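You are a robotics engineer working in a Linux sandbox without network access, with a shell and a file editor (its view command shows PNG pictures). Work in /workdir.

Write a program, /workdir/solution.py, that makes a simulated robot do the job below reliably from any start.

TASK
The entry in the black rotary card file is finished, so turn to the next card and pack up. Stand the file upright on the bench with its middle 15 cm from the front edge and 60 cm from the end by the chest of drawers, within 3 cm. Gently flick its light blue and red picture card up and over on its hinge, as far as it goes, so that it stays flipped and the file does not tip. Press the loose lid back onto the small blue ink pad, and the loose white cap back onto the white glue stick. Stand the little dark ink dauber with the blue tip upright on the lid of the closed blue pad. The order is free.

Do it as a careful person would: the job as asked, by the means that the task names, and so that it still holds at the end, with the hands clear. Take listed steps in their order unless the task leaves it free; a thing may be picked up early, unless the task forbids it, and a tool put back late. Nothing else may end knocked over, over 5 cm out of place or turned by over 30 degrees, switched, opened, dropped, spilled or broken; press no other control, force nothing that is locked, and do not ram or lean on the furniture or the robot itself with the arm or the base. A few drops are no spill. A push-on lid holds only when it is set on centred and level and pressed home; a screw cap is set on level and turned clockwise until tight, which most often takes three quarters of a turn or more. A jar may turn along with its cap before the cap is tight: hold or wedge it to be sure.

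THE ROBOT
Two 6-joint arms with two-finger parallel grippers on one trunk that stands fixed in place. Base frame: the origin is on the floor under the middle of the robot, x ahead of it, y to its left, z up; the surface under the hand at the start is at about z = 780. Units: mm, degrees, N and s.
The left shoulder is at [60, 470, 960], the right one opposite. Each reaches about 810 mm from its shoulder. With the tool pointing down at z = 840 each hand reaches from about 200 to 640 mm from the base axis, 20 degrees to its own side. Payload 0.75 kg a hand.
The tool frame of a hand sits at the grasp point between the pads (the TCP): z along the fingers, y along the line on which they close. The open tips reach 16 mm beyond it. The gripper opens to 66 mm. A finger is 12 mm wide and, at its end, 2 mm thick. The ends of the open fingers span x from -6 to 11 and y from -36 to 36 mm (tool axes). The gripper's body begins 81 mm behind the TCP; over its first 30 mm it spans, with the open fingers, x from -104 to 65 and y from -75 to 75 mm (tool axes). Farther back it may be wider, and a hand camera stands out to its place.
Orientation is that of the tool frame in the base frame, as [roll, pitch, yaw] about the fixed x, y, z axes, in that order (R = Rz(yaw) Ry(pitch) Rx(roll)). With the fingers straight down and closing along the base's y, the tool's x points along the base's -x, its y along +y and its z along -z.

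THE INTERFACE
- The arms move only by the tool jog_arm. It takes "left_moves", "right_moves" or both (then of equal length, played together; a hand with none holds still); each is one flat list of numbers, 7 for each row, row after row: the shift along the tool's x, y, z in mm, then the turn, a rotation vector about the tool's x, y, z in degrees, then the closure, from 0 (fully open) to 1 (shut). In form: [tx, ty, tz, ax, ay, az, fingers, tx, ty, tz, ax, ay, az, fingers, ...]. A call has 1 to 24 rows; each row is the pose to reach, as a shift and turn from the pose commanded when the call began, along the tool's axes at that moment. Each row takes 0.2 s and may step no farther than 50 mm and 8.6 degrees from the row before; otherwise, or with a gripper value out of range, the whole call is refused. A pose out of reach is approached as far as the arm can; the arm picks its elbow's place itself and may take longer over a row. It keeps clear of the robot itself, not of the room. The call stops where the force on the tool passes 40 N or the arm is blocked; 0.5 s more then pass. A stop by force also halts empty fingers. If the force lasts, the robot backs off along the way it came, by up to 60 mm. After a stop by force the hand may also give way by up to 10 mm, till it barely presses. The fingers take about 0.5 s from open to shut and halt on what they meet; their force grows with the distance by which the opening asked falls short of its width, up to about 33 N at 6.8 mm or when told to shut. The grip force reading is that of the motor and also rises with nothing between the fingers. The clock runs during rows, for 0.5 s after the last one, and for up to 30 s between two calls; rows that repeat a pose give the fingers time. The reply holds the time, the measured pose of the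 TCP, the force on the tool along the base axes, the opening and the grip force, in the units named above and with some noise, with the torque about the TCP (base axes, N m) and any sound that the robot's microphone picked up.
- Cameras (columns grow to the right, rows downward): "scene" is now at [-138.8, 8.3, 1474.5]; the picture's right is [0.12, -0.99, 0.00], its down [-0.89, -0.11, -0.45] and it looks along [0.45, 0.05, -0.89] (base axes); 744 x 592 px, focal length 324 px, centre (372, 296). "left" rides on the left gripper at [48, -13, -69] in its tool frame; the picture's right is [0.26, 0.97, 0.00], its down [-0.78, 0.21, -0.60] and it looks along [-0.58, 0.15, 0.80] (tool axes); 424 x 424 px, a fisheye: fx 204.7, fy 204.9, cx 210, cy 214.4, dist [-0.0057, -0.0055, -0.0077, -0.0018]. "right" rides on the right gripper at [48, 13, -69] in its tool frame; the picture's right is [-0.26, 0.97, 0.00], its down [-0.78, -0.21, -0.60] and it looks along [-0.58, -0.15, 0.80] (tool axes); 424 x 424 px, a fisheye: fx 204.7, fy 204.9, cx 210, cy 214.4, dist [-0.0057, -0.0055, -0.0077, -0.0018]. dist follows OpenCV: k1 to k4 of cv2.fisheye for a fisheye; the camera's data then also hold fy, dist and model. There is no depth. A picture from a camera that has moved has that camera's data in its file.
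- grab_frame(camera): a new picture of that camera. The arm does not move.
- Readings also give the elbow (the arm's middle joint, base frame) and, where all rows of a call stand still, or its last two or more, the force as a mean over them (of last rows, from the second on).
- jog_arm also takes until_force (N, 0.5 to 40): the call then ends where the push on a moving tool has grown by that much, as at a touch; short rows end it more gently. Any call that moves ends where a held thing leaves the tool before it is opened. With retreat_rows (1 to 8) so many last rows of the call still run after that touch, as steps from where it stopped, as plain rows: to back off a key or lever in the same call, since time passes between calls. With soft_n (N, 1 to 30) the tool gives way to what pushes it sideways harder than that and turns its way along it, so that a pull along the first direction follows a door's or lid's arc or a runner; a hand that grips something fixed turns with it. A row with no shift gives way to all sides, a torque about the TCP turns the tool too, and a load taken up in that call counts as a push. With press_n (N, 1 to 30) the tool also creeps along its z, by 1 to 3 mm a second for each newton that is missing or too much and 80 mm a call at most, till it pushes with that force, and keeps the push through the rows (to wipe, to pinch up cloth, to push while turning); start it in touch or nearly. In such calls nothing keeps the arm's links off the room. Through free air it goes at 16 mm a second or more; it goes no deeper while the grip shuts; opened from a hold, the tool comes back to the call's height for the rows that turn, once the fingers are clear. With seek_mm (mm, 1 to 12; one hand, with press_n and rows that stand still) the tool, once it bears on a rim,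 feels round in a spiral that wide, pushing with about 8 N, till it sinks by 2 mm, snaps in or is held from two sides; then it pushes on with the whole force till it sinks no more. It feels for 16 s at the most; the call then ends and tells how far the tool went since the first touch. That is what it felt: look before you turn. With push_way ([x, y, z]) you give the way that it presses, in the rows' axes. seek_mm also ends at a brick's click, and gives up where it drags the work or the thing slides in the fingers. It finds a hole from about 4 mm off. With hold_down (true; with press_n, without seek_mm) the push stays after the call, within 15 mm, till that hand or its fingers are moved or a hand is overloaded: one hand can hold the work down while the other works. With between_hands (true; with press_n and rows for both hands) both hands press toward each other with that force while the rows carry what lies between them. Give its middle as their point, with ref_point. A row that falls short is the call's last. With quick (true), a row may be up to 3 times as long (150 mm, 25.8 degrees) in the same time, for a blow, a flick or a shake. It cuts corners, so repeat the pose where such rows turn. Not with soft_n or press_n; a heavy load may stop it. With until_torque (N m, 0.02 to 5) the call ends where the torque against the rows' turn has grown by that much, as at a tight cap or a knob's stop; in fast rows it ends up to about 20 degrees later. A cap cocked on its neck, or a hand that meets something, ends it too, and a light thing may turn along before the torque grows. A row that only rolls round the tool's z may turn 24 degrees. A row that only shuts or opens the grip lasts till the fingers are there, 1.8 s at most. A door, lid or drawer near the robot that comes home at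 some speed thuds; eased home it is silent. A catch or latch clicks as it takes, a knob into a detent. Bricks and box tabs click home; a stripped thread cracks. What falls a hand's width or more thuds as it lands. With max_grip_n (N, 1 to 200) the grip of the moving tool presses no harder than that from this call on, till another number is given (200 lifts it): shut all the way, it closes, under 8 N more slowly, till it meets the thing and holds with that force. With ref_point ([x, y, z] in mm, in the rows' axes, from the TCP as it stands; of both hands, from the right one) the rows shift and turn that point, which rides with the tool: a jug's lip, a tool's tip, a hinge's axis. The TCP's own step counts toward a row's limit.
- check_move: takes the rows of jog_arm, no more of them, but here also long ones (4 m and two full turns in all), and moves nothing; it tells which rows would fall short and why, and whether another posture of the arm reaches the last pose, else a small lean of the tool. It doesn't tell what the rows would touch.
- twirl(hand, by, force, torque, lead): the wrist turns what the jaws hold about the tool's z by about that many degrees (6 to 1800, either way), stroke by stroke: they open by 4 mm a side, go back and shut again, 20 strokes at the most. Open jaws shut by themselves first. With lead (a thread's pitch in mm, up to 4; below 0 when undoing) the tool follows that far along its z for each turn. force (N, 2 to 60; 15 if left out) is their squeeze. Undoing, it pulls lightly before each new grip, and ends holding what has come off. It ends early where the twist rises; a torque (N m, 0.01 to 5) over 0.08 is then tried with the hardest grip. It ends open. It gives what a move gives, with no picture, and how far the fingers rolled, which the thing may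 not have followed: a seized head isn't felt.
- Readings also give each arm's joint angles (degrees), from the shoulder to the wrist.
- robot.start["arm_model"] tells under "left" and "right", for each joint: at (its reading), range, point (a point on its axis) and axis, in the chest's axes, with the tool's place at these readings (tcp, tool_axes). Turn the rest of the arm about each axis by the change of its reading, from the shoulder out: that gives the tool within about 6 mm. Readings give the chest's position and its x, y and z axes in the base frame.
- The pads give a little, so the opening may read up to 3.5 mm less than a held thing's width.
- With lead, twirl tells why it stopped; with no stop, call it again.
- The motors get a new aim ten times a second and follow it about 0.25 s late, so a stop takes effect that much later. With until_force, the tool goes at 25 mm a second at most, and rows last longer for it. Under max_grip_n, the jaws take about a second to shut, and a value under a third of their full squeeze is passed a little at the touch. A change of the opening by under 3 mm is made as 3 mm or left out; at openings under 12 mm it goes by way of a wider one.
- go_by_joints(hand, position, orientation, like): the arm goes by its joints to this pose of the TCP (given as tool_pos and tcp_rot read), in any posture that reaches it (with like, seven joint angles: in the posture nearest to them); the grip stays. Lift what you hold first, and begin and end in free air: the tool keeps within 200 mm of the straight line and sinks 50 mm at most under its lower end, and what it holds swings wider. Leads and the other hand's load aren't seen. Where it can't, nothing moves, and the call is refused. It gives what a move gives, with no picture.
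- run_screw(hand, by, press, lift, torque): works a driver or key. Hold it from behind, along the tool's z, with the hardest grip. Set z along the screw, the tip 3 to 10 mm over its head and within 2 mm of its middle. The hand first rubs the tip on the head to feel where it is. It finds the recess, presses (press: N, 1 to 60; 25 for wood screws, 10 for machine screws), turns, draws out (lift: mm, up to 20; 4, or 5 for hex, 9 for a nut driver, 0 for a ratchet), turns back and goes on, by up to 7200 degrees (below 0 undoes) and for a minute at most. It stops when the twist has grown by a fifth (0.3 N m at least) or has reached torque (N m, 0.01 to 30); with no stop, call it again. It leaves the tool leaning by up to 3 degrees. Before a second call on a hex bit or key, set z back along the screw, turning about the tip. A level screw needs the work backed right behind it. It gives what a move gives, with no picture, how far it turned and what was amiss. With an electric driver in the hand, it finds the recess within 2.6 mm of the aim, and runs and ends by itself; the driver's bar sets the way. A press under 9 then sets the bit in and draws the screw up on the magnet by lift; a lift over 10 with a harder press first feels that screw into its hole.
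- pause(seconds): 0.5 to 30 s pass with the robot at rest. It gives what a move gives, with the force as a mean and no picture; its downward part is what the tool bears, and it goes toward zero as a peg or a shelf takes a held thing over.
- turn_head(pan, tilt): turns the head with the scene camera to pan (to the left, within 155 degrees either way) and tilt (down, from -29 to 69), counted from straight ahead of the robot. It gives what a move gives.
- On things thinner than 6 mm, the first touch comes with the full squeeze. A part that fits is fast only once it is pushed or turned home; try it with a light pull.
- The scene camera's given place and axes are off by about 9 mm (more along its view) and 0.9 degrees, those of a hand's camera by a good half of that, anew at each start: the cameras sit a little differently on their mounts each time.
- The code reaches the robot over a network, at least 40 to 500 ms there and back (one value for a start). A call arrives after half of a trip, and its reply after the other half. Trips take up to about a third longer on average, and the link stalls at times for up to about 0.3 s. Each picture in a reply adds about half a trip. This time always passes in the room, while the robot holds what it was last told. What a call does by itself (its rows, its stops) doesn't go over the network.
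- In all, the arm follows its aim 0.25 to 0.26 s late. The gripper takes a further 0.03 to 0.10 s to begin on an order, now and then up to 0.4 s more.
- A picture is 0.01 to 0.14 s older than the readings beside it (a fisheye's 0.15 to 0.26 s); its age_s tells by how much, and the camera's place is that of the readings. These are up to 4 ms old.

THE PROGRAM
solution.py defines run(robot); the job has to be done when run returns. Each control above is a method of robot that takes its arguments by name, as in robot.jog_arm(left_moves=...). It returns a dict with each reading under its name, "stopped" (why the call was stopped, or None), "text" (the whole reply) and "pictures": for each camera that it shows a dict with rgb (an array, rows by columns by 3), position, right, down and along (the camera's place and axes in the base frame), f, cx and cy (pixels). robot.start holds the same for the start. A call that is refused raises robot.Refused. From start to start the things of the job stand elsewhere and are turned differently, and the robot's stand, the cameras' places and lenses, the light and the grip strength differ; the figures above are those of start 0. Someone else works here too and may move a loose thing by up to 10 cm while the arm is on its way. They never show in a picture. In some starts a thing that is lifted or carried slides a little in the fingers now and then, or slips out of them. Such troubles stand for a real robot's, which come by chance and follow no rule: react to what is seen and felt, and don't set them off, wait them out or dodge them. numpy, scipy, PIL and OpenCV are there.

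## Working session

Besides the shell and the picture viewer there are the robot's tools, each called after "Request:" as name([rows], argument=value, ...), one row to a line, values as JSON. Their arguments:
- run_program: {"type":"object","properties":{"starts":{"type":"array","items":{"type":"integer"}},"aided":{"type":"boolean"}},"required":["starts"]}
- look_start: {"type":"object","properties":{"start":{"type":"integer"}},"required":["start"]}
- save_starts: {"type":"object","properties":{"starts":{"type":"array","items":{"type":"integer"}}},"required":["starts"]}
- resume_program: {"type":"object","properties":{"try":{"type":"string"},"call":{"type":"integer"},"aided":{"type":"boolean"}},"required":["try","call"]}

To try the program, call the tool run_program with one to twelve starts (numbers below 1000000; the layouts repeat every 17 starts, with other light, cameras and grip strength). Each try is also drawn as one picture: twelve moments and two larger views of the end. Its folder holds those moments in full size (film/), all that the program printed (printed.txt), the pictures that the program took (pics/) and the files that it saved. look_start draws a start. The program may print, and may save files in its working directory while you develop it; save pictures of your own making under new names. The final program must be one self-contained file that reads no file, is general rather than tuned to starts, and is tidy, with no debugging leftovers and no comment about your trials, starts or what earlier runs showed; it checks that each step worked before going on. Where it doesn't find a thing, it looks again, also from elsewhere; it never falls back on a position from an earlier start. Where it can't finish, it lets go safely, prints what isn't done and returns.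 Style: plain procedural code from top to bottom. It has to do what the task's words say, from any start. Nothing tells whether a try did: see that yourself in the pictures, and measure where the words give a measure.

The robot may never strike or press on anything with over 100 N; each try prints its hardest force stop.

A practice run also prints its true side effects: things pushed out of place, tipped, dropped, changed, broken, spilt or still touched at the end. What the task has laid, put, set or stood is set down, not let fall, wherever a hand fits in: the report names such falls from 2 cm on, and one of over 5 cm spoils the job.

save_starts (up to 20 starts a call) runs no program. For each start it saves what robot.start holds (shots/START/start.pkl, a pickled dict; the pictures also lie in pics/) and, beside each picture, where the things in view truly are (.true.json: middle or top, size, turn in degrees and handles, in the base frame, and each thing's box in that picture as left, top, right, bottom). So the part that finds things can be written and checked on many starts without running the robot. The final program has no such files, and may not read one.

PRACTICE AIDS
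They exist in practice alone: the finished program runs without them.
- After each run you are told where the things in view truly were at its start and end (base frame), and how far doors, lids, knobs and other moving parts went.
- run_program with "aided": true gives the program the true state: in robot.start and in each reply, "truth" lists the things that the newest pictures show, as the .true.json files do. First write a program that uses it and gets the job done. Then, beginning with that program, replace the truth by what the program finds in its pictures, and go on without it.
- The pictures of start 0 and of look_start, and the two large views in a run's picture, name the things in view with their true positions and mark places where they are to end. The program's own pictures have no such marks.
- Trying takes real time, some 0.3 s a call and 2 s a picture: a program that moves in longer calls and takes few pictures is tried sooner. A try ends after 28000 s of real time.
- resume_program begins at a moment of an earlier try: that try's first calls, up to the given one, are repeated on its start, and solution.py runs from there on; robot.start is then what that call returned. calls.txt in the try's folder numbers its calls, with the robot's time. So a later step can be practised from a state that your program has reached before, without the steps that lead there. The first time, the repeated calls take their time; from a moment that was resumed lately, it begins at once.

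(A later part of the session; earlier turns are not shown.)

```bash
cd /workdir && cat p/b_cam.py p/b_see.py
```

```text
# ---------------------------------------------------------------- cameras

def picture_axes(picture):
    return Rotation.from_matrix(np.array([picture[k] for k in ('right', 'down', 'along')], float).T).as_matrix()


def as_view(h, picture):
    view = {k: picture[k] for k in ('rgb', 'f', 'cx', 'cy')}
    view.update(hand=h, fy=picture.get('fy', picture['f']), dist=picture.get('dist') if h in SIDE else None)
    if h in SIDE:
        a = W[h]
        p, R, axes, points = forward(h, a['q'])
        p = p + R @ a['mount'][0]
        moved = np.r_[picture['position'] - p, rotvec(picture_axes(picture) @ (R @ a['mount'][1]).T)]
        moved = np.linalg.lstsq(jacobian(p, axes, points), moved, rcond=1e-3)[0]
        view.update(q=a['q'] + 0.7 * moved, width=a['width'], slip=np.zeros(6))
        a['q'], a['view'] = a['q'] + moved, view
    else:
        view['pose'] = np.array(picture['position'], float), picture_axes(picture)
    return view


def seat(arm, error):
    """Place and axes of a hand's camera in the tool's frame."""
    return arm['mount'][0] + error[:3], turn(error[3:]) @ arm['mount'][1]


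def camera(view):
    """Place and axes of the camera when the picture was taken."""
    if 'pose' in view:
        return view['pose']
    a = W[view['hand']]
    p, R = tool(view['hand'], view['q'])
    at, axes = seat(a, a['error'][6:12])
    return p + R @ at + view['slip'][:3], turn(view['slip'][3:]) @ R @ axes


def bent(view, angle):
    k, t = view['dist'], angle * angle
    return angle * (1 + t * (k[0] + t * (k[1] + t * (k[2] + t * k[3]))))


def pixels(view, d):
    """Pixels of directions given in the camera's axes."""
    if view['dist'] is None:
        scale = 1 / np.maximum(d[..., 2], 1e-3)
    else:
        r = np.hypot(d[..., 0], d[..., 1]) + 1e-6
        scale = bent(view, np.minimum(np.arctan2(r, d[..., 2]), 1.35)) / r
    return np.stack([view['cx'] + view['f'] * d[..., 0] * scale, view['cy'] + view['fy'] * d[..., 1] * scale], -1)


def project(view, points, pose=None):
    p, R = camera(view) if pose is None else pose
    return pixels(view, (points - p) @ R)


def rays(view, u):
    """Directions of pixels in the camera's axes."""
    x = (np.asarray(u, float) - [view['cx'], view['cy']]) / [view['f'], view['fy']]
    r = norm(x)[..., None] + 1e-9
    table = np.linspace(0, 1.35, 200)
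    angle = np.arctan(r) if view['dist'] is None else np.interp(r, bent(view, table), table)
    return np.concatenate([x / r * np.sin(angle), np.cos(angle)], -1)


def sample(image, u, outside=0):
    flat = np.asarray(u, np.float32).reshape(-1, u.shape[-2], 2)
    got = cv2.remap(image, flat, None, cv2.INTER_LINEAR, borderValue=[outside] * 4)
    return got.reshape(u.shape[:-1] + image.shape[2:])


def blur(image, sigma):
    return cv2.GaussianBlur(image, (0, 0), sigma)


def grid(box, step, z):
    x, y = np.meshgrid(np.arange(box[0], box[1], step), np.arange(box[2], box[3], step), indexing='ij')
    return np.stack([x, y, np.full(x.shape, z)], -1).astype(np.float32)


def in_lens(view):
    rows, columns = view['rgb'].shape[:2]
    mask = np.full((rows, columns), view['dist'] is None, np.uint8)
    return cv2.circle(mask, (int(view['cx']), int(view['cy'])), min(rows, columns) // 2 - 4, 1, -1) > 0


def wood_mask(view):
    rgb = blur(view['rgb'].astype(np.float32), 0.8) + 2
    red, yellow = np.log(rgb[..., 0] / rgb[..., 1]), np.log(rgb[..., 1] / rgb[..., 2])
    likely = (yellow > 0.25) & (rgb[..., 0] > 70) & (red > 0.05)
    if likely.sum() < 500:
        return np.zeros(red.shape, np.uint8)
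    mask = ((np.abs(red - np.median(red[likely])) < 0.25) & (yellow > 0.6 * np.median(yellow[likely]))
            & (rgb[..., 0] > 0.3 * np.median(rgb[likely, 0])) & in_lens(view))
    return cv2.erode(mask.astype(np.uint8), np.ones((5, 5), np.uint8))


# ---------------------------------------------------------------- calibration of a hand and its camera

ERROR_SPREAD = np.array([0.3, 1, 1, 3, 2, 4, 4, 4, 4, 0.6, 0.6, 0.6, 3])


def grain(view, box):
    """The bench's grain as seen from above at 1 mm a pixel, and where it is seen well."""
    if 'wood' not in view:
        view['wood'] = wood_mask(view)
    p, R = camera(view)
    d = grid(box, 1, BENCH) - p.astype(np.float32)
    u = pixels(view, d @ R.astype(np.float32))
    rgb = view['rgb'].astype(np.float32)
    shade = sample(np.log(rgb[..., 1] + 0.5 * rgb[..., 2] + 8), u)
    good = sample(view['wood'].astype(np.float32), u) * ((d * d).sum(-1) < -d[..., 2] * view['f'] * 2.8)
    near = blur(good, 1.1)
    band = blur(shade * good, 1.1) / (near + 1e-4) - blur(shade * good, 4) / (blur(good, 4) + 1e-4)
    good = near > 0.97
    limit = 5 * np.median(np.abs(band[good])) if good.any() else 1
    return np.clip(band * good / limit, -1, 1).astype(np.float32), good


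def match_grain(one, two, reach):
    """Rays of two views that meet the same bit of grain, each pair with its weight in the bench's plane."""
    spots = np.array([camera(v)[0] for v in (one, two)])
    span = 1.9 * (spots[:, 2] - BENCH)
    free = W['free']
    box = [max(free[0], *(spots[:, 0] - span)), min(free[1], *(spots[:, 0] + span)),
           max(free[2], *(spots[:, 1] - span)), min(free[3], *(spots[:, 1] + span))]
    size, found = 32, []
    if min(box[1] - box[0], box[3] - box[2]) < size + 2 * reach + 4:
        return None
    (A, good_a), (B, good_b) = grain(one, box), grain(two, box)
    far = np.hypot(*np.mgrid[-reach:reach + 1, -reach:reach + 1]) / reach
    for i in range(reach, A.shape[0] - size - reach, 24):
        for j in range(reach, A.shape[1] - size - reach, 24):
            here = np.s_[i:i + size, j:j + size]
            if good_a[here].mean() < 0.8 or good_b[here].mean() < 0.8:
                continue
            score = cv2.matchTemplate(B[i - reach:i + size + reach, j - reach:j + size + reach], A[here], cv2.TM_CCOEFF_NORMED)
            di, dj = np.array(np.unravel_index(np.argmax(score - 0.1 * far ** 2), score.shape)) - reach
            if score[di + reach, dj + reach] < 0.6:
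                continue
            there = np.s_[i + di:i + di + size, j + dj:j + dj + size]
            both = good_a[here] & good_b[there]
            a, b = A[here] / A[here][both].std(), B[there] / B[there][both].std()
            ga, gb = np.array(np.gradient(a))[:, both], np.array(np.gradient(b))[:, both]
            value, ways = np.linalg.eigh((ga @ gb.T + gb @ ga.T) / 2)
            value = np.where(value > 0.12 * value[1], value, 0)
            rest = (a - b)[both]
            shift = np.clip(ways.T @ (ga + gb) @ rest / 2 / (value + 1e-3) * (value > 0), -1, 1)
            spread = np.sqrt(0.2 ** 2 + 40 * rest.var() / (np.maximum(value, 0) + 1e-3))
            middle = np.array([box[0] + i, box[2] + j]) + np.argwhere(both).mean(0)
            found.append((np.r_[middle, BENCH], np.r_[middle + [di, dj] + ways @ shift, BENCH], ways.T / spread[:, None]))
    if len(found) < 6:
        return None
    first, second, weight = map(np.array, zip(*found))
    return one, two, (first - spots[0]) @ camera(one)[1], (second - spots[1]) @ camera(two)[1], weight


def on_bench(pose, directions):
    """Where a camera's rays meet the bench, and how that changes with a shift and a turn of the camera."""
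    p, R = pose
    d = directions @ R.T
    d *= (BENCH - p[2]) / d[:, 2:]
    shift = np.concatenate([np.tile(np.eye(3), (len(d), 1, 1)), np.radians(np.cross(d[:, None], np.eye(3)))], 2)
    return (p + d)[:, :2], shift[:, :2] - (d[:, :2] / d[:, 2:])[..., None] * shift[:, 2:]


def fit_errors(h, scales):
    """Fit the arm's joint offsets and the camera's seat to the matched grain and the fingers' outline."""
    a = W[h]
    views = list({id(v): v for match in a['matches'] for v in match[:2]}.values())
    spread = np.r_[ERROR_SPREAD, np.tile(np.repeat([0.2, 0.04], 3), len(views))]
    for scale in scales:
        state = np.r_[a['error'], np.ravel([v['slip'] for v in views])]
        H, b, poses, moves = np.diag(spread ** -2), -state / spread ** 2, {}, {}
        for i, v in enumerate(views):
            _, R, axes, points = forward(h, v['q'] + a['error'][:6])
            poses[id(v)], M = camera(v), np.zeros((6, len(state)))
            M[:, :6] = jacobian(poses[id(v)][0], axes, points)
            M[:3, 6:9] = M[3:, 9:12] = R
            M[2, 12] = 1
            M[:, 13 + 6 * i:19 + 6 * i] = np.eye(6)
            moves[id(v)] = M
        for one, two, first, second, weight in a['matches']:
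            (x, dx), (y, dy) = on_bench(poses[id(one)], first), on_bench(poses[id(two)], second)
            miss, J = np.einsum('nij,nj->ni', weight, x - y), weight @ np.concatenate([dx, -dy], 2)
            trust = 0.5 / (1 + (norm(miss) / scale) ** 2) ** (1 if scale > 4 else 2)
            M = np.vstack([moves[id(one)], moves[id(two)]])
            H += M.T @ np.einsum('n,nia,nib->ab', trust, J, J) @ M
            b -= M.T @ np.einsum('n,nia,ni->a', trust, J, miss)
        if a['tips']:
            found, firmness = a['tips']
            H[6:12, 6:12] += firmness
            b[6:12] += firmness @ (found - a['error'][6:12])
        state += np.linalg.solve(H, b)
        a['error'] = state[:13]
        for v, slip in zip(views, state[13:].reshape(-1, 6)):
            v['slip'] = slip
    a['doubt'] = np.linalg.inv(H)[:13, :13]


# ---------------------------------------------------------------- fitting outlines to pictures

def find_edges(image, u, normals, reach, clear=None):
    """How far from each pixel, along its normal, the image rises most steeply, and how steeply."""
    steps = np.arange(-reach - 1.5, reach + 1.6, 0.5)
    line = u[:, None] + steps[:, None] * normals[:, None]
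    along = normals[:, None, ::-1] * [1, -1]
    profile = np.mean([sample(image, line + k * along, np.nan) for k in (-1, 0, 1)], 0)
    rise = np.nan_to_num(profile[:, 4:] + profile[:, 3:-1] - profile[:, 1:-3] - profile[:, :-4]) / 2
    if clear is not None:
        rise *= sample(clear, line)[:, 2:-2] > 0.99
    peak = np.where((rise[:, 1:-1] >= rise[:, :-2]) & (rise[:, 1:-1] > rise[:, 2:]) & (rise[:, :-2] * rise[:, 2:] != 0), rise[:, 1:-1], 0)
    best = np.argmax(peak * (1 - 0.6 * (steps[3:-3] / reach) ** 2), 1)
    before, top, after = (rise[np.arange(len(u)), best + k] for k in range(3))
    return steps[best + 3] + 0.25 * (before - after) / np.minimum(before - 2 * top + after, -1e-6), peak[np.arange(len(u)), best]


def fit_outline(x, spread, outline, pictures, reaches):
    """Move a model's parameters x till its edges lie on those of the pictures.

    outline(x, picture) gives the edge points as pixels, and for each a pixel a little way toward the side where
    picture['image'] should be higher. Returns x, its information matrix, and the share of points that found their edge.
    """
    x = np.array(x, float)
    start, spread, swell = x.copy(), np.r_[spread, 0.3], 0.0
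    for reach in reaches:
        found = []
        for picture in pictures:
            u, normals, used = outline(x, picture, None)
            offset, rise = find_edges(picture['image'], u, normals, reach, picture.get('clear'))
            visible = np.ones(len(u), bool) if 'clear' not in picture else sample(picture['clear'], u)[...] > 0.99
            strength = np.clip(rise / picture['rise'], 0, 1) ** 2 * (rise > 0.25 * picture['rise'])
            found.append((picture, used, normals, u + offset[:, None] * normals, strength, visible))

        def misses(x):
            return np.concatenate([((outline(x, p, used)[0] - u) * n).sum(1) for p, used, n, u, _, _ in found])

        strength, visible = (np.concatenate([f[k] for f in found]) for k in (4, 5))
        miss = misses(x)
        J = np.column_stack([(misses(x + 0.05 * e) - miss) / 0.05 for e in np.eye(len(x))] + [np.ones(len(miss))])
        miss, step, off = miss + swell, np.zeros(len(spread)), np.r_[x - start, swell]
        for scale in np.geomspace(reach / 1.5, max(0.5, reach / 6), 6):
            weight = strength / (1 + ((miss + J @ step) / scale) ** 2) ** 2
            H = J.T @ (J * weight[:, None])
            step = -np.linalg.solve(H + np.diag(spread ** -2), J.T @ (weight * miss) + off / spread ** 2)
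        x, swell = x + step[:-1], swell + step[-1]
    fits = (np.abs(miss + J @ step) < 1) & (strength > 0.1)
    return x, np.linalg.inv(np.linalg.inv(H + np.diag(spread ** -2))[:-1, :-1]), fits.sum() / max(visible.sum(), 0.3 * len(fits))


def edge_pixels(view, pose, points, tangents):
    """Pixels of edge points, and normals that point to the left of the tangents as the camera sees them."""
    u = project(view, points, pose)
    t = project(view, points + 0.1 * tangents, pose) - u
    return u, t[:, ::-1] * [1, -1] / (norm(t)[:, None] + 1e-9)


def line_points(a, b, n):
    a, b = np.array(a, float), np.array(b, float)
    return np.linspace(a, b, n), np.tile((b - a) / norm(b - a), (n, 1))


def finger_edges(width):
    """The straight edges that bound the fingers as the hand's camera sees them, in the tool's frame."""
    y, parts = width / 2 + 0.25, []
    for s in (-1, 1):
        for a, b, n in (([15.9, y + 19.6, -23.7], [8.25, y + 2.9, 14.3], 14), ([6.4, y, 16.3], [-0.5, y, 16.3], 6),
                        ([-2.7, y + 0.2, 14.3], [-20.0, y + 5.0, -33.7], 16)):
            points, tangents = line_points(np.multiply(a, [1, s, 1]), np.multiply(b, [1, s, 1]), n)
            parts.append((points, -s * tangents))
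    return [np.vstack(part) for part in zip(*parts)]


def find_fingers(h, views):
    """Seat of the camera from the outline of the open fingers."""
    a = W[h]
    image = np.percentile([v['rgb'][..., 0] for v in views], 75, axis=0).astype(np.float32)
    edges = finger_edges(views[0]['width'])

    def outline(x, picture, used):
        return *edge_pixels(views[0], seat(a, x), *edges), None

    best = None
    for shift in np.vstack([np.zeros(3), 6 * np.eye(3), -6 * np.eye(3)]):
        fit = fit_outline(np.r_[shift, 0, 0, 0], [20, 20, 20, 3, 3, 3], outline, [dict(image=image, rise=25)], (22, 14, 8, 4, 2))
        if best is None or fit[2] > best[2]:
            best = fit
        if best[2] > 0.9:
            break
    if best[2] > 0.7:
        a['tips'] = best[0], best[1] * 9
    return best[2] > 0.7


# ---------------------------------------------------------------- what the pictures show

WOOD, PALE, BLUE, RED, DARK, NAVY = range(6)


def ramp(x, low, high):
    return np.clip((x - low) / (high - low), 0, 1)


def finger_sections(width, depths):
    """Corners of both fingers' cross sections at these distances from the tips: [finger, section, corner, xyz]."""
    d = np.array(depths, float)[:, None]
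    x = np.array([-2, -2, 7.9, 7.9]) + d * [-0.36, -0.36, 0.2, 0.2]
    y = width / 2 + np.array([0, 2, 2, 0]) + d * [0.1, 0.44, 0.44, 0.1]
    return np.array([np.stack([x, s * y, 16.3 - d + 0 * x], -1) for s in (-1, 1)])


def cover(mask, u):
    cv2.fillConvexPoly(mask, cv2.convexHull(np.round(u).reshape(-1, 2).astype(np.int32)), 0)


def unhidden(view):
    """Pixels that are inside the lens's circle and not hidden by the fingers or what they hold."""
    mask = in_lens(view).astype(np.uint8)
    if view['hand'] in SIDE:
        a = W[view['hand']]
        sections = finger_sections(view['width'], np.linspace(0, 90, 10))
        sections[:, 4:, 1:3, 0] += 12
        for finger in project(view, sections, seat(a, a['error'][6:12])):
            for k in range(len(finger) - 1):
                cover(mask, finger[k:k + 2])
        if view.get('held'):
            cover(mask, project(view, corners_of(view['held']), seat(a, a['error'][6:12])))
    return cv2.erode(mask, np.ones((7, 7), np.uint8)).astype(np.float32)


def read_colours(view):
    """Each pixel's colour against that of the wood around it, and its share in the colours that tell the things apart."""
    if 'shares' not in view:
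        level = np.log(blur(view['rgb'].astype(np.float32), 0.6) + 4)
        wood = wood_mask(view) > 0
        usual = around = np.median(level[wood] if wood.any() else level.reshape(-1, 3), 0)
        for sigma in (40, 16):
            r, g, b = np.moveaxis(level - around, 2, 0)
            like = (wood & (np.abs(b - r) < 0.25) & (np.abs(g) < 0.6)).astype(np.float32)
            around = (blur(level * like[..., None], sigma) + 0.02 * around) / (blur(like, sigma)[..., None] + 0.02)
        r, g, b = np.moveaxis(level - around, 2, 0)
        dark, blue, cool = ramp(np.minimum(-g, 0.7 - b), 0.55, 0.9), ramp(b - r, 0.9, 1.3), ramp(b - r, 0.15, 0.35)
        red = ramp(r - g, 0.08, 0.22)
        lit = np.stack([(1 - cool) * (1 - red), cool * (1 - blue), blue, red], -1) * (1 - dark[..., None])
        view['shares'] = np.dstack([lit, dark, dark * blue]).astype(np.float32)
        view['level'], view['clear'] = level - usual, unhidden(view)
    return view['shares']


def from_above(views, points):
    """Mean colour shares of points in the room, nearer views counting more, and how well each point is seen."""
    total, seen = 0, 0
    for view in views:
        shares = read_colours(view)
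        p, R = camera(view)
        d = points - p.astype(np.float32)
        u = pixels(view, d @ R.astype(np.float32))
        far = norm(d)
        weight = sample(view['clear'], u) * ramp(-d[..., 2] / far, 0.4, 0.7) * (view['f'] / far) ** 2
        total = total + np.stack([sample(shares[..., k], u) for k in range(6)], -1) * weight[..., None]
        seen = seen + weight
    return total / (seen[..., None] + 1e-6), seen


def bench_edges(views):
    """The bench's front edge and its right end, each as the bearing of its inward normal and its offset along that."""
    points = grid([120, 640, -800, 800], 2, BENCH)
    steps = np.zeros((2,) + points.shape[:2])
    for view in views:
        wood = read_colours(view)[..., WOOD]
        p, R = camera(view)
        u = project(view, points)
        light, clear = sample(view['level'][..., 1], u), sample(view['clear'], u) * (norm(points - p) < 2 * (p[2] - BENCH))
        wood = sample(wood * ramp(view['level'][..., 1], -0.8, -0.5), u)
        for k in (0, 1):
            rise = ramp(np.roll(light, -1, k) - np.roll(light, 1, k), 0.05, 0.45)
            steps[k] += rise * np.roll(wood, -3, k) * np.roll(clear, -4, k) * np.roll(clear, 4, k)
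    edges = []
    for k, part in enumerate((points[..., 0] < 450, points[..., 1] < -250)):
        part = part & (steps[k] > 0)
        best = 0, 0, 0
        for angle in 90 * k + np.arange(-10, 10, 0.1):
            votes = np.histogram(points[part] @ heading(angle), 2000, (-1000, 1000), weights=steps[k][part])[0]
            votes = np.convolve(votes, [1, 2, 3, 2, 1], 'same') / 4.5
            best = max(best, (votes.max(), angle, votes.argmax() - 999.5))
        edges.append(best)
    return edges


# colour, height, inner and outer radius, share from which it counts, share that is usual
PATTERNS = {
    'file': ((RED, 67, 0, 9, 0.1, 0.5), (BLUE, 67, 18, 42, 0.03, 0.1), (DARK, 60, 35, 65, 0.1, 0.25)),
    'stick': ((PALE, 103, 0, 11, 0.3, 0.8), (PALE, 80, 0, 11, 0.3, 0.8), (PALE, 55, 0, 11, 0.2, 0.7), (-PALE, 103, 22, 30, 0.3, 0.75)),
    'cap': ((PALE, 34, 0, 14, 0.4, 0.9), (PALE, 17, 0, 12, 0.4, 0.9), (-PALE, 25, 25, 32, 0.4, 0.85), (WOOD, 25, 25, 32, 0.2, 0.6)),
    'pad': ((BLUE, 13, 0, 12, 0.6, 0.95), (-BLUE, 13, 25, 32, 0.6, 0.95), (PALE, 8, 15, 27, 0.05, 0.2), (WOOD, 5, 33, 40, 0.2, 0.6)),
    'lid': ((BLUE, 11, 0, 13, 0.2, 0.55), (-BLUE, 11, 26, 32, 0.6, 0.95), (PALE, 11, 15, 27, 0.05, 0.2), (WOOD, 5, 33, 40, 0.2, 0.6)),
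    'dauber': ((DARK, 24, 0, 6, 0.3, 0.85), (DARK, 12, 0, 6, 0.3, 0.85), (NAVY, 26, 0, 6, 0.05, 0.4), (-DARK, 18, 18, 26, 0.6, 0.95))}


def pattern_map(name, views, box, floor=BENCH, step=2.5):
    """How well the colours about each point of a box fit a thing that stands there."""
    margin, score, layers = 70, 1, {}
    box = np.add(box, [-margin, margin, -margin, margin])
    for colour, z, inner, outer, least, usual in PATTERNS[name]:
        if z not in layers:
            layers[z] = from_above(views, grid(box, step, floor + z))
        shares, seen = layers[z]
        n = int(outer / step) + 1
        radius = np.hypot(*np.mgrid[-n:n + 1, -n:n + 1]) * step
        ring = ((radius >= inner) & (radius <= outer)).astype(np.float32)
        seen = ramp(seen, 0, 0.05)
        known = cv2.filter2D(seen, -1, ring / ring.sum())
        share = cv2.filter2D(shares[..., abs(colour)] * seen, -1, ring / ring.sum()) / np.maximum(known, 1e-3)
        share = 1 - share if colour < 0 else share
        score = score * ramp(known, 0.3, 0.6) * ramp(share, least, usual) * (0.9 + 0.1 * share)
    n = int(margin / step)
    return score[n:-n, n:-n], grid(box, step, floor)[n:-n, n:-n]


# ---------------------------------------------------------------- the things' shapes

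def rings(*sizes):
    """Level circles, each given by radius and height."""
    return np.array([np.r_[r * heading(a)[:2], z] for r, z in sizes for a in range(0, 360, 10)])


def block(length, width, heights, corner=1.0):
    """Level rectangles with rounded corners."""
    return np.array([[np.sign(c) * (length / 2 - corner) + corner * c, np.sign(s) * (width / 2 - corner) + corner * s, z]
                     for z in heights for c, s, _ in map(heading, np.arange(15, 360, 30))])


def knob(side):
    return rings((20.4, side * 46.2), (20.4, side * 56.7))[:, ::-1] + AXLE


def patch(x0, x1, r0, r1):
    """A rectangle on the picture card, along the axle and out from it."""
    return np.array([[x, -r, 0] for x in (x0, x1) for r in (r0, r1)])


AXLE = np.array([0, 0, 60.0])

# weights of the red, green and blue levels, and the step that is usual at an edge
COOLER, BLUER, PALER, DARKER, REDDER = (
    ((-1, 0, 1), 0.2), ((-1, 0, 1), 0.6), ((0, 0, 1), 0.2), ((-1, 0, 0), 0.7), ((1, -1, 0), 0.25))

# convex parts of each thing: how it stands out from what lies around it, its corners, and whether it is on the hinge
FELT = block(35.7, 22.7, [9.5, 12.4], 0.3)
SHAPES = {
    'lid': ((BLUER, block(36.9, 25.6, [10.3], 2.5), 0), (COOLER, block(46.4, 33.3, [0, 10.3]), 0)),
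    'pad': ((BLUER, FELT, 0), (COOLER, np.vstack([FELT, block(46, 33, [0, 6.8])]), 0)),
    'cap': ((PALER, rings((15.8, 33.5)), 0), (COOLER, rings((15.8, 33.5), (15.8, 0)), 0)),
    'stick': ((PALER, rings((10.7, 105.6)), 0), (COOLER, rings((10.7, 105.6), (12.4, 100), (15.4, 85), (15, 0)), 0)),
    'dauber': ((DARKER, rings((7.8, 24.3), (7.8, 18), (7.3, 0)), 0),),
    'file': ((DARKER, knob(1), 0), (DARKER, knob(-1), 0), (REDDER, patch(0, 33, 25, 49.7), 1), (BLUER, patch(-32.8, 0, 27.7, 49.7), 1))}

# points of each thing and the colour that shows there
PAINT = {
    'lid': ((BLUE, block(31, 20, [10.3], 3)), (PALE, block(42, 29.5, [10.3], 9))),
    'pad': ((BLUE, block(30, 17, [12.4], 3)), (PALE, block(42, 29, [7], 9))),
    'cap': ((PALE, rings((5, 33.5), (12, 33.5))),),
    'stick': ((PALE, rings((7, 105.6), (7, 80), (7, 50))),),
    'dauber': ((DARK, rings((4, 24), (4, 12))),),
    'file': ((RED, block(27, 18, [68], 6) + [16.5, -36.5, 0]), (BLUE, block(27, 16, [68], 6) + [-16.5, -38, 0]), (DARK, block(106, 20, [62], 5)))}


def colour_image(view, weights):
    read_colours(view)
    return view['level'] @ np.array(weights, np.float32)


def moved(thing, x):
    """The thing shifted by x[:3], turned by x[3:6], and its card lifted by x[6]."""
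    return dict(thing, p=thing['p'] + x[:3], R=turn(x[3:6]) @ thing['R'], lift=thing['lift'] + x[6])


def placed(thing, points, hinged=0):
    if hinged:
        points = points @ turn([-thing['lift'], 0, 0]).T + AXLE
    return thing['p'] + points @ thing['R'].T


def contour(corners, u):
    """Points along the outline of corners that show at the pixels u, and the outline's direction at each."""
    hull = cv2.convexHull(u.astype(np.float32), clockwise=False, returnPoints=False).ravel()
    a, b = corners[hull], corners[np.roll(hull, -1)]
    length = np.r_[0, np.cumsum(norm(u[np.roll(hull, -1)] - u[hull]) + 1e-6)]
    n = int(np.clip(length[-1] / 3, 12, 90))
    at = (np.arange(n) + 0.5) / n * length[-1]
    k = np.searchsorted(length, at) - 1
    way = (b - a)[k]
    return a[k] + way * ((at - length[k]) / np.diff(length)[k])[:, None], way / (norm(way)[:, None] + 1e-9)


def fit_thing(thing, views, spread, reach):
    """The thing moved till its outline, sought within reach (mm), fits the views; share tells how much of it was found."""
    scale = max(view['f'] / norm(camera(view)[0] - corners_of(thing).mean(0)) for view in views)
    reaches = np.round(np.geomspace(max(3, reach * scale), 2, 5))
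    pictures = [dict(view=view, pose=camera(view), image=colour_image(view, weights), rise=rise, clear=view['clear'], part=part)
                for view in views for (weights, rise), *part in SHAPES[thing['name']]]

    def outline(x, picture, used):
        now, (corners, hinged), view, pose = moved(thing, x), picture['part'], picture['view'], picture['pose']
        points, ways = used or contour(corners, project(view, placed(now, corners, hinged), pose))
        at = placed(now, points, hinged)
        u, normals = edge_pixels(view, pose, at, placed(now, points + ways, hinged) - at)
        return u, -normals, (points, ways)

    x, firmness, share = fit_outline(np.zeros(7), spread, outline, pictures, reaches)
    return dict(moved(thing, x), share=share, doubt=np.sqrt(np.diag(np.linalg.inv(firmness))))


def standing(name, at, yaw=0, floor=BENCH):
    return dict(name=name, p=np.r_[at[:2], floor], R=rz(yaw), lift=12.0)


def corners_of(thing):
    return np.vstack([placed(thing, corners, hinged) for _, corners, hinged in SHAPES[thing['name']]])


def best_views(thing, views, most=3):
    """The views that show the thing largest, from above and unhidden."""
    corners, rated = corners_of(thing), []
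    for view in views:
        read_colours(view)
        d = camera(view)[0] - corners.mean(0)
        clear = sample(view['clear'], project(view, corners)).mean()
        if clear > 0.6 and d[2] > 0.45 * norm(d):
            rated.append((clear ** 2 * view['f'] * d[2] / (d @ d), view))
    rated.sort(key=lambda r: -r[0])
    return [view for rate, view in rated[:most] if rate > 0.5 * rated[0][0]]


def paint_fit(things, views):
    """How well a thing's colours show at each of several poses."""
    fits = []
    for colour, points in PAINT[things[0]['name']]:
        shares, seen = from_above(views, np.array([placed(thing, points) for thing in things], np.float32))
        fits.append(shares[..., colour].sum(1) / np.maximum((seen > 0).sum(1), 0.6 * len(points)))
    return np.mean(fits, 0)


def first_guess(name, at, floor, views):
    """The pose near a point of its pattern at which the thing's colours fit best."""
    spot = np.array([16, -37, 0]) * (name == 'file')
    tried = np.array([[*at[:2], yaw] for yaw in range(0, TURNS.get(name, 1), 10)])
    for spans in ([], [8, 8, 20], [3, 3, 8]) if name in TURNS else ([],):
        if spans:
            tried = best + (np.array(list(np.ndindex(5, 5, 5))) / 2 - 1) * spans
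        fits = paint_fit([standing(name, [x, y, 0] - rz(yaw) @ spot, yaw, floor) for x, y, yaw in tried], views)
        best = tried[fits > fits.max() - 0.02].mean(0) if spans else tried[fits.argmax()]
    return standing(name, [*best[:2], 0] - rz(best[2]) @ spot, best[2], floor)


def lettering(thing, view):
    """How much the blue face of the lid or pad is broken up by white letters."""
    points = placed(thing, grid([-13, 13.1, -7, 7.1], 1, 11))
    return np.diff(np.percentile(sample(colour_image(view, BLUER[0]), project(view, points)), [10, 85]))[0]


ON_BENCH = [10, 10, 0.5, 0.01, 0.01, 6, 3]


def search(name, views, box, floor=BENCH, tries=6):
    """The best fit of a thing that stands within a box, or None."""
    score, points = pattern_map(name, views, box, floor)
    score, best = blur(score.astype(np.float32), 1), None
    for _ in range(tries):
        at = points[np.unravel_index(score.argmax(), score.shape)]
        if score.max() < 0.2:
            break
        score[norm(points - at) < 20] = 0
        thing = first_guess(name, at, floor, views)
        use = best_views(thing, views)
        if use:
            thing = fit_thing(thing, use, ON_BENCH, 8)
            thing['rate'] = thing['share'] * paint_fit([thing], use)[0]
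            thing['letters'] = lettering(thing, use[0])
            if name in ('lid', 'pad') and (thing['letters'] > 0.4) != (name == 'lid'):
                continue
            if best is None or thing['rate'] > best['rate']:
                best = thing
    return best


TURNS = {'file': 360, 'lid': 180, 'pad': 180}
```

```bash
cd /workdir && cat p/c_plan.py p/d_survey.py p/e_hand.py
```

```text
# ---------------------------------------------------------------- keeping clear

BODY = np.vstack([grid([-104, 66, -75, 76], 18.75, -81).reshape(-1, 3)]
                 + [block(170, 150, [-111, -160], 1) - [20, 0, 0], block(40, 60, [-60], 12) + [55, 0, 0]])

# upright boxes with round corners: half sizes without the corner, the corner's radius, and the height
SOLIDS = {'file': (42, 42, 15, 86), 'stick': (0, 0, 16, 106), 'cap': (0, 0, 16, 34), 'dauber': (0, 0, 8, 25),
          'pad': (22, 15.5, 1, 13), 'lid': (22, 15.5, 1, 11)}


def in_room(pose, held):
    """A thing that is given in the tool's frame, in the room's."""
    return dict(held, p=pose[0] + pose[1] @ held['p'], R=pose[1] @ held['R'])


def in_hand(pose, thing):
    return dict(thing, p=(thing['p'] - pose[0]) @ pose[1], R=pose[1].T @ thing['R'])


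def tool_for(thing, held):
    """Pose of the tool that brings what it holds to the pose of thing."""
    R = thing['R'] @ held['R'].T
    return thing['p'] - R @ held['p'], R


def solid_points(thing):
    x, y, radius, height = SOLIDS[thing['name']]
    outline = block(2 * (x + radius), 2 * (y + radius), [0, height], radius)
    return placed(thing, np.vstack([outline + (np.roll(outline, 1, 0) - outline) * t for t in (0, 0.25, 0.5, 0.75)]))


def hand_points(width, held=None):
    fingers = finger_sections(width, [0, 6, 12, 20, 30, 42, 55, 70, 85]).reshape(-1, 3)
    return np.vstack([BODY, fingers] + ([solid_points(held)] if held else []))


def clearance(pose, points, ignore=()):
    """How far points of the hand (its body first) stay from the things, and its body from the bench."""
    points = pose[0] + points @ pose[1].T
    least = points[:len(BODY), 2].min() - BENCH
    for name, thing in W['things'].items():
        if name not in ignore:
            x, y, radius, height = SOLIDS[name]
            d = (points - thing['p']) @ thing['R']
            side = np.maximum(np.abs(d[:, :2]) - [x, y], 0)
            side, top = np.hypot(side[:, 0], side[:, 1]) - radius, d[:, 2] - height
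            least = min(least, (np.hypot(np.maximum(side, 0), np.maximum(top, 0)) + np.minimum(np.maximum(side, top), 0)).min())
    return least


def strain(h, pose):
    """How awkward a pose is: friction reads as force where the arm is stretched, and the wrist has its limits."""
    p, R = pose
    reach = norm(p - W[h]['links'][2] * R[:, 2] - W[h]['shoulder'])
    q = joints_for(h, p, R) if reach < 584 else None
    if q is None:
        return np.inf
    over = np.array([reach - 510, 34 - q[4], q[4] - 108, abs(q[5]) - 145, abs(q[3])]) / [35, 8, 8, 12, 70]
    return (np.maximum(over, 0) ** 2).sum()


def raised(pose, height):
    return pose[0] + height * UP, pose[1]


def route(h, start, end, points, ignore=(), step=40):
    """Legs of joint readings between two poses on which the hand and its load stay clear, as low as can be; or None."""
    def lowest(pose):
        return (pose[0] + points @ pose[1].T)[:, 2].min() - BENCH

    margin = min(20, *(clearance(pose, points, ignore) - 2 for pose in (start, end)))
    floor = min(20, lowest(start) - 3, lowest(end) - 3)

    def clear(path):
        return path is not None and all(clearance(pose, points, ignore) > margin and lowest(pose) > floor
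                                        for pose in (tool(h, q) for q in path))

    def above(pose, height):
        inward = -heading(bearing(pose[0] - W[h]['shoulder']))
        for back in (0, 0.3, 0.6, 1):
            top = pose[0] + height * (UP + back * inward), pose[1]
            if height == 0 or (np.isfinite(strain(h, top)) and clear(straight(h, pose, top, step))):
                return top
        return None

    across = heading(bearing(end[0] - start[0]) + 90)
    for height in (0, 25, 50, 80, 115, 150, 190):
        rise = [max(0, height - lowest(pose)) for pose in (start, end)]
        a, b = above(start, rise[0]), above(end, rise[1])
        if a is None or b is None or (height and not any(rise)):
            continue
        q0, q1 = joints_for(h, *a) if rise[0] or start is not W[h].get('here') else W[h]['q'], joints_for(h, *b)
        for bow in (0, 50, -50, 100, -100, None):
            path = straight(h, a, b, step, bow * across) if bow is not None else q0 is not None and q1 is not None and swing(h, q0, q1) or None
            if clear(path):
                legs = [rise[0] and straight(h, start, a, step), path, rise[1] and straight(h, b, end, step)]
                return [leg for leg in legs if leg]
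    return None


def travel(h, pose, grip=None, ignore=(), step=40):
    """Take the hand to a pose by a clear way."""
    a = W[h]
    a['here'] = tool(h)
    width = max(a['width'], 0 if grip is None else 66 * (1 - grip))
    legs = route(h, a['here'], pose, hand_points(width, a['held']), (*ignore, a['held'] and a['held']['name']), step)
    if legs is None:
        raise Trouble('no clear way for the %s hand to %s' % (h, np.round(pose[0])))
    for leg in legs:
        follow(h, leg, grip)


def parking(h):
    return np.array([300, 450 * SIDE[h], BENCH + 300]), pointing(0)


def use(h):
    """Get the other hand out of the way."""
    other = 'left' if h == 'right' else 'right'
    if norm(tool(other)[0] - parking(other)[0]) > 40:
        travel(other, parking(other))


# ---------------------------------------------------------------- getting to know the hands, the bench and the things

SURVEY = ((400, 440, 210, 0, 0), (460, 400, 180, -25, 0), (500, 330, 200, 15, 12), (390, 280, 160, 55, 0),
          (510, 200, 175, -5, 10), (400, 130, 190, -85, 0), (480, 50, 185, -30, 25))

LEAST_RATE = {'file': 0.3, 'stick': 0.5, 'cap': 0.6, 'pad': 0.56, 'lid': 0.56, 'dauber': 0.5}


def leaning(h, p, yaw, out=0):
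    """Tool axes at p: fingers down and camera facing yaw, then leant away from the shoulder by out."""
    return turn(-out * heading(bearing(p - W[h]['shoulder']) + 90)) @ pointing(yaw)


def take_picture(h):
    return as_view(h, W['robot'].grab_frame(camera=h)['pictures'][h])


def survey(h):
    """Pictures of the hand's side of the bench, from well above all that stands on it."""
    views = []
    for x, y, height, yaw, out in SURVEY:
        p = np.array([x, y * SIDE[h], BENCH + height])
        follow(h, swing(h, W[h]['q'], joints_for(h, p, leaning(h, p, yaw * SIDE[h], out))), 0)
        views.append(take_picture(h))
    return views


def calibrate(h, views):
    a = W[h]
    if find_fingers(h, views):
        a['error'][6:12] = a['tips'][0]
    for reach, back, scales in ((12, 1, [30, 15, 8, 4, 3, 2]), (8, 3, [8, 4, 3, 2]), (3, 4, [3, 2, 2])):
        pairs = [(one, two) for i, one in enumerate(views) for two in views[max(0, i - back):i]]
        a['matches'] = [match for match in (match_grain(*pair, reach) for pair in pairs) if match]
        fit_errors(h, scales)


def find(name, views, box, floor=BENCH):
    thing = search(name, views, box, floor)
    return thing if thing and thing['rate'] > LEAST_RATE[name] else None


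def around(p, reach):
    return [p[0] - reach, p[0] + reach, p[1] - reach, p[1] + reach]


def tie_frames(found, scene):
    """Turn each arm's base and correct the head's camera, so that all three see the things in the same places."""
    p0, R0 = scene['pose']

    def place(source, thing, x):
        at = thing['p'] + SOLIDS[thing['name']][3] * 0.6 * UP
        if source in SIDE:
            return W[source]['shoulder'] + rz(x[int(source == 'right')]) @ (at - W[source]['shoulder'])
        way, eye = turn(x[5:]) @ (at - p0), p0 + x[2:5]
        return eye + way * (at[2] - eye[2]) / way[2]

    def misses(x):
        out = [x / [1.5, 1.5, 9, 9, 12, 0.9, 0.9, 0.9] / 3]
        for name in SHAPES:
            at = [place(source, things[name], x) for source, things in found.items() if things.get(name)]
            out += [(a - b)[:2] / 6 for i, a in enumerate(at) for b in at[:i]]
        return np.concatenate(out)

    x = least_squares(misses, least_squares(misses, np.zeros(8), loss='soft_l1').x, loss='cauchy').x
    scene['pose'] = p0 + x[2:5], turn(x[5:]) @ R0
    for h, angle in zip(SIDE, x):
        W[h]['error'][0] += angle


def measure_bench(views):
    """The bare strip of the bench, and the place for the file."""
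    (_, front_way, front), (_, end_way, end) = bench_edges(views)
    ways = np.array([heading(front_way)[:2], heading(end_way)[:2]])
    corner = np.linalg.solve(ways, [front, end])
    W['free'] = [corner[0] + 25, corner[0] + 400, corner[1] + 30, corner[1] + 1100]
    W['goal'] = np.r_[np.linalg.solve(ways, [front + 150, end + 600]), BENCH]


def get_to_know():
    for h in SIDE:
        anchor(h, joints_for(h, *parking(h)))
    take_readings(W['robot'].turn_head(pan=0, tilt=54))
    scene = take_picture('scene')
    measure_bench([scene])
    views, found = {}, {}
    for h in ('right', 'left'):
        use(h)
        views[h] = survey(h)
        calibrate(h, views[h])
        found[h] = {name: find(name, views[h], np.add(W['free'], [0, 40, 0, 0])) for name in SHAPES}
    found['scene'] = {name: find(name, [scene], around(thing['p'], 60)) for name in ('file', 'stick', 'cap', 'dauber')
                      if (thing := found['left'][name] or found['right'][name])}
    tie_frames(found, scene)
    measure_bench([scene])
    for name in SHAPES:
        if thing := find(name, views['left'] + views['right'], np.add(W['free'], [0, 40, 0, 0])):
            W['things'][name] = thing
    return found


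# ---------------------------------------------------------------- looking at a thing from near

def viewpoint(h, thing, pose):
    """A pose near the given one from which the hand's camera sees the thing large and whole."""
    a = W[h]
    points, corners = hand_points(a['width'] if a['held'] else 66, a['held']), corners_of(thing)
    view = dict(a['view'], held=a['held'], width=a['width'] if a['held'] else 66)
    clear, (at, axes) = unhidden(view), seat(a, a['error'][6:12])
    across = heading(bearing(pose[1][:, 1]))
    rated = []
    for up in (25, 40, 60, 85):
        for ahead in (-50, -25, 0, 20, 40, 60, 85):
            for side in (0, -30, 30):
                p = pose[0] + up * UP + ahead * np.cross(across, UP) + side * across
                eye = p + pose[1] @ at
                d = eye - corners.mean(0)
                seen = sample(clear, project(view, corners, (eye, pose[1] @ axes))).mean()
                rated.append((seen ** 3 * (d[2] / norm(d)) / (norm(d) + 0.4 * norm(p - pose[0])), p))
    for _, p in sorted(rated, key=lambda r: -r[0]):
        if np.isfinite(strain(h, (p, pose[1]))) and clearance((p, pose[1]), points, [a['held'] and a['held']['name']]) > 14:
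            return p, pose[1]
    raise Trouble('no place to look at the %s from' % thing['name'])


def glance(h):
    """A picture from where the hand is; what it holds is measured in it and then masked."""
    a = W[h]
    view = take_picture(h)
    if a['held']:
        pose = tool(h, view['q'])
        thing = fit_thing(in_room(pose, a['held']), [view], [3, 3, 3, 5, 5, 5, 3], 6)
        a['held'] = view['held'] = in_hand(pose, thing)
        view['clear'] = unhidden(view)
    return view


def look(h, name, pose):
    """Measure a thing from near the pose at which the hand is to work on it. True if it is where it was taken to be."""
    known = W['things'][name]
    travel(h, viewpoint(h, known, pose), None if W[h]['held'] else 0)
    view = glance(h)
    floor = known.get('floor', BENCH)
    thing = find(name, [view], around(known['p'], 55 if name == 'file' else 15), floor) or find(name, [view], around(known['p'], 150), floor)
    if thing is None:
        raise Trouble('the %s is not where it was' % name)
    thing = fit_thing(thing, [view], [2, 2, 1.2, 0.01, 0.01, 2, 2], 1)
    if name != 'file':
        period = TURNS.get(name, 1e-6)
        thing['R'] = rz(bearing(known['R'][:, 0]) + wrap(bearing(thing['R'][:, 0]) - bearing(known['R'][:, 0]), period))
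    W['things'][name] = dict(thing, floor=floor)
    return norm(thing['p'] - known['p']) < 12 and norm(rotvec(thing['R'] @ known['R'].T)) < 10


# ---------------------------------------------------------------- gripping, pressing and letting go

TIP = np.array([3, 0, 16.3])
STIFFNESS = np.array([1200, 2250, 3500, 170, 650, 170.0])


def closure(width):
    return float(np.clip(1 - width / 66, 0, 1))


def with_tips(at, R):
    return at - R @ TIP, R


def set_fingers(h, grip, **options):
    """Open or shut the fingers while the arm holds still."""
    a = W[h]
    take_readings(W['robot'].jog_arm(**{h + '_moves': [0, 0, 0, 0, 0, 0, grip] * 4}, **options))
    a['grip'] = grip


def take(h, name, pose, width, force, slack=9):
    """Go down round a thing of this width and grip it."""
    a = W[h]
    travel(h, raised(pose, 22), closure(width + 2 * slack), [name])
    move(h, *raised(pose, 10), step=15, within=1.2)
    move(h, *pose, step=8, within=1.2)
    set_fingers(h, 1, max_grip_n=force)
    if abs(a['width'] - width + 1.5) > 4.5:
        raise Trouble('the fingers did not close on the %s (%.1f mm)' % (name, a['width']))
    held = in_hand(tool(h), W['things'][name])
    a['held'] = held


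def let_go(h, slack=7, height=35):
    a = W[h]
    if a['held']:
        W['things'][a['held']['name']] = in_room(tool(h), a['held'])
    a['held'] = None
    set_fingers(h, closure(a['width'] + 2 * slack))
    move(h, *raised(tool(h), height), step=20)


def press(h, pose, at, forces):
    """Push straight down on a point with growing force, holding the tool on the pose's plumb line."""
    a = W[h]
    trim = np.zeros(6)
    for force in forces:
        q = joints_for(h, np.r_[pose[0][:2], tool(h)[0][2]], pose[1])
        _, _, axes, points = forward(h, q + a['error'][:6])
        down = -np.degrees(jacobian(at, axes, points)[2])
        way = np.linalg.solve(jacobian(at, axes, points), [0, 0, -1, 0, 0, 0])
        trim += 0.5 * (q - a['q'])
        send(h, [q + trim + lead(h, q, np.clip(way / 0.02, -1, 1)) + force * down / STIFFNESS] * 2, [a['grip']] * 2)
        if W['reply'].get('sound') or norm(np.array(W['reply'][h + '_force'])) > 35:
            break


# ---------------------------------------------------------------- the card file

def knob_grip(file, side, flip, tilt, along=False):
    """Pose of the tool with the fingers round one of the file's knobs."""
    yaw = bearing(file['R'][:, 0]) + 180 * flip + 90 * along
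    R = pointing(yaw, tilt)
    if along:
        return with_tips(placed(file, AXLE + [side * 45, 0, 0]) - 8.5 * R[:, 2], R)
    return with_tips(placed(file, AXLE + [side * 51.5, 0, 0]) + 6 * R[:, 2], R)


def flick_pose(file, flip, slope, radius, lift, width=66):
    """Pose of the tool with its lower fingertip at a radius and angle from the axle, pointing at the file from the front."""
    along, back = file['R'][:, 0] * (-1) ** flip, file['R'][:, 1]
    z = np.cos(np.radians(slope)) * back - np.sin(np.radians(slope)) * UP
    R = np.column_stack([along, np.cross(z, along), z])
    tip = TIP + [0, -np.sign(R[2, 1]) * (width / 2 + 1), 0]
    return placed(dict(file, lift=lift), np.array([0, -radius, 0.0]), 1) - R @ tip, R


def pose_cost(h, pose, points, ignore, wanted=25):
    cost = strain(h, pose)
    if np.isfinite(cost):
        room = clearance(pose, points, ignore)
        cost += (max(0, wanted - room) / 8) ** 2 if room > 4 else np.inf
    return cost


def plan_flick(file):
    points = hand_points(66)
    return min((sum(pose_cost(h, flick_pose(file, flip, slope, radius, lift), points, ['file'])
                    for radius, lift in ((70, 10), (45, 80), (45, 140))) / 2 + ((slope - 36) / 8) ** 2, h, flip, slope)
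               for h in SIDE for flip in (0, 1) for slope in (28, 36, 44))


def file_at_goal(yaw):
    return standing('file', W['goal'] + 7 * heading(yaw + 90), yaw)


def plan_file(along):
    file, points, plans = W['things']['file'], hand_points(60), []
    ends = [(plan_flick(file_at_goal(yaw))[0], yaw) for yaw in range(0, 360, 15)]
    for h in SIDE:
        for grip in ((side, flip, tilt, along) for side in (-1, 1) for flip in (0, 1) for tilt in (0, -15, 15, -30, 30)):
            pose = knob_grip(file, *grip)
            cost = pose_cost(h, pose, points, ['file']) + (grip[2] / 25) ** 2
            for flick, yaw in ends if np.isfinite(cost) else ():
                end = knob_grip(file_at_goal(yaw), *grip)
                spin = wrap(yaw - bearing(file['R'][:, 0]))
                total = cost + flick + (spin / 150) ** 2
                if np.isfinite(total):
                    plans.append((total + pose_cost(h, end, hand_points(60, in_hand(pose, file)), ['file']), h, grip, yaw))
    for cost, h, grip, yaw in sorted(plans):
        start, end = knob_grip(file, *grip), knob_grip(file_at_goal(yaw), *grip)
        if np.isfinite(cost) and route(h, raised(start, 12), raised(end, 12), hand_points(40, in_hand(start, file)), ['file']):
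            return cost, h, grip, yaw
    raise Trouble('no way to carry the file')


def move_file(along):
    for _ in range(3):
        cost, h, grip, yaw = plan_file(along)
        use(h)
        if look(h, 'file', knob_grip(W['things']['file'], *grip)):
            break
    take(h, 'file', knob_grip(W['things']['file'], *grip), 23 if along else 41, 200, 6 if along else 9)
    end = tool_for(file_at_goal(yaw), W[h]['held'])
    move(h, *raised(tool(h), 14), step=8, learn=False)
    take_picture(h), take_picture('scene')
    travel(h, raised(end, 14), step=20)
    take_picture(h), take_picture('scene')
    move(h, *raised(end, 5), step=8, within=2)
    move(h, *end, step=5, learn=False)
    let_go(h)
    return h


# ---------------------------------------------------------------- lid, cap and dauber

# what it goes on, the height of its foot on that, and the height of the fingertips on it
STACKS = {'lid': ('pad', 6.8, 2.5), 'cap': ('stick', 85, 18), 'dauber': ('lid', 10.3, 7)}


def side_grip(thing, yaw, tilt):
    """Pose of the tool with the fingers on both sides of a small thing, and its width between them."""
    name = thing['name']
    height = STACKS[name][2] + 5 * abs(np.sin(np.radians(tilt)))
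    width = {'lid': 46.4 if yaw % 180 else 33.3, 'cap': 31.6, 'dauber': 16}[name]
    return with_tips(thing['p'] + height * UP, pointing(bearing(thing['R'][:, 0]) + yaw, tilt)), width


def seated(name, yaw):
    base, height, _ = STACKS[name]
    base = W['things'][base]
    return standing(name, base['p'], bearing(base['R'][:, 0]) + yaw, base['p'][2] + height)


def seat_yaws(name):
    return (0, 180) if name == 'lid' else range(0, 360, 15)


def seat_costs(h, held, width):
    """For each way to turn the held thing on its base, the cost and the tool's pose."""
    name, points = held['name'], hand_points(width + 14)
    poses = [(yaw, tool_for(seated(name, yaw), held)) for yaw in seat_yaws(name)]
    return [(pose_cost(h, pose, points, [name, STACKS[name][0], 'pad']) + strain(h, raised(pose, 25)), yaw) for yaw, pose in poses]


def plan_stack(name):
    thing, plans = W['things'][name], []
    for h in SIDE:
        for tilt in (0, 12, -12, 24, -24, 34, -34, 42):
            ends = {}
            for yaw in range(0, 360, 90 if name == 'lid' else 15):
                pose, width = side_grip(thing, yaw, tilt)
                cost = pose_cost(h, pose, hand_points(width + 18), [name]) + (tilt / 20) ** 2 + 0.5 * (width > 40)
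                kind = yaw if name == 'lid' else 0
                if np.isfinite(cost):
                    if kind not in ends:
                        ends[kind] = min(seat_costs(h, in_hand(pose, thing), width))[0]
                    plans.append((cost + ends[kind] + (joints_for(h, *pose)[5] / 200) ** 2, h, yaw, tilt))
    if not plans or not np.isfinite(min(plans)[0]):
        raise Trouble('no way to put the %s on' % name)
    return min(plans)


def stack(name, force):
    for _ in range(3):
        cost, h, yaw, tilt = plan_stack(name)
        use(h)
        if look(h, name, side_grip(W['things'][name], yaw, tilt)[0]):
            break
    a = W[h]
    pose, width = side_grip(W['things'][name], yaw, tilt)
    take(h, name, pose, width, force)
    move(h, *raised(tool(h), 15), step=12)
    glance(h)
    for _ in range(3):
        options = []
        for cost, yaw in seat_costs(h, a['held'], width):
            if np.isfinite(cost):
                options.append((cost + ((joints_for(h, *tool_for(seated(name, yaw), a['held']))[5] - a['q'][5]) / 120) ** 2, yaw))
        yaw = min(options)[1]
        if look(h, STACKS[name][0], raised(tool_for(seated(name, yaw), a['held']), 16 if name == 'cap' else 0)):
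            break
    lead_in = {'lid': 6, 'cap': 21, 'dauber': 0}[name]
    travel(h, raised(tool_for(seated(name, yaw), a['held']), lead_in + 14), ignore=[STACKS[name][0], 'pad'], step=20)
    glance(h)
    end = tool_for(seated(name, yaw), a['held'])
    move(h, *raised(end, lead_in + 4), step=8, within=0.8)
    take_picture(h)
    if name == 'dauber':
        move(h, *raised(end, -0.5), step=4, learn=False)
    else:
        move(h, *raised(end, lead_in / 2), step=4, within=1.2, learn=False)
        move(h, *end, step=4, learn=False)
        press(h, end, seated(name, yaw)['p'], (4, 8, 12, 16, 20, 24, 28, 28))
        follow(h, [a['q']], learn=False)
    take_picture(h)
    let_go(h, height=45)
    take_picture(h)
```

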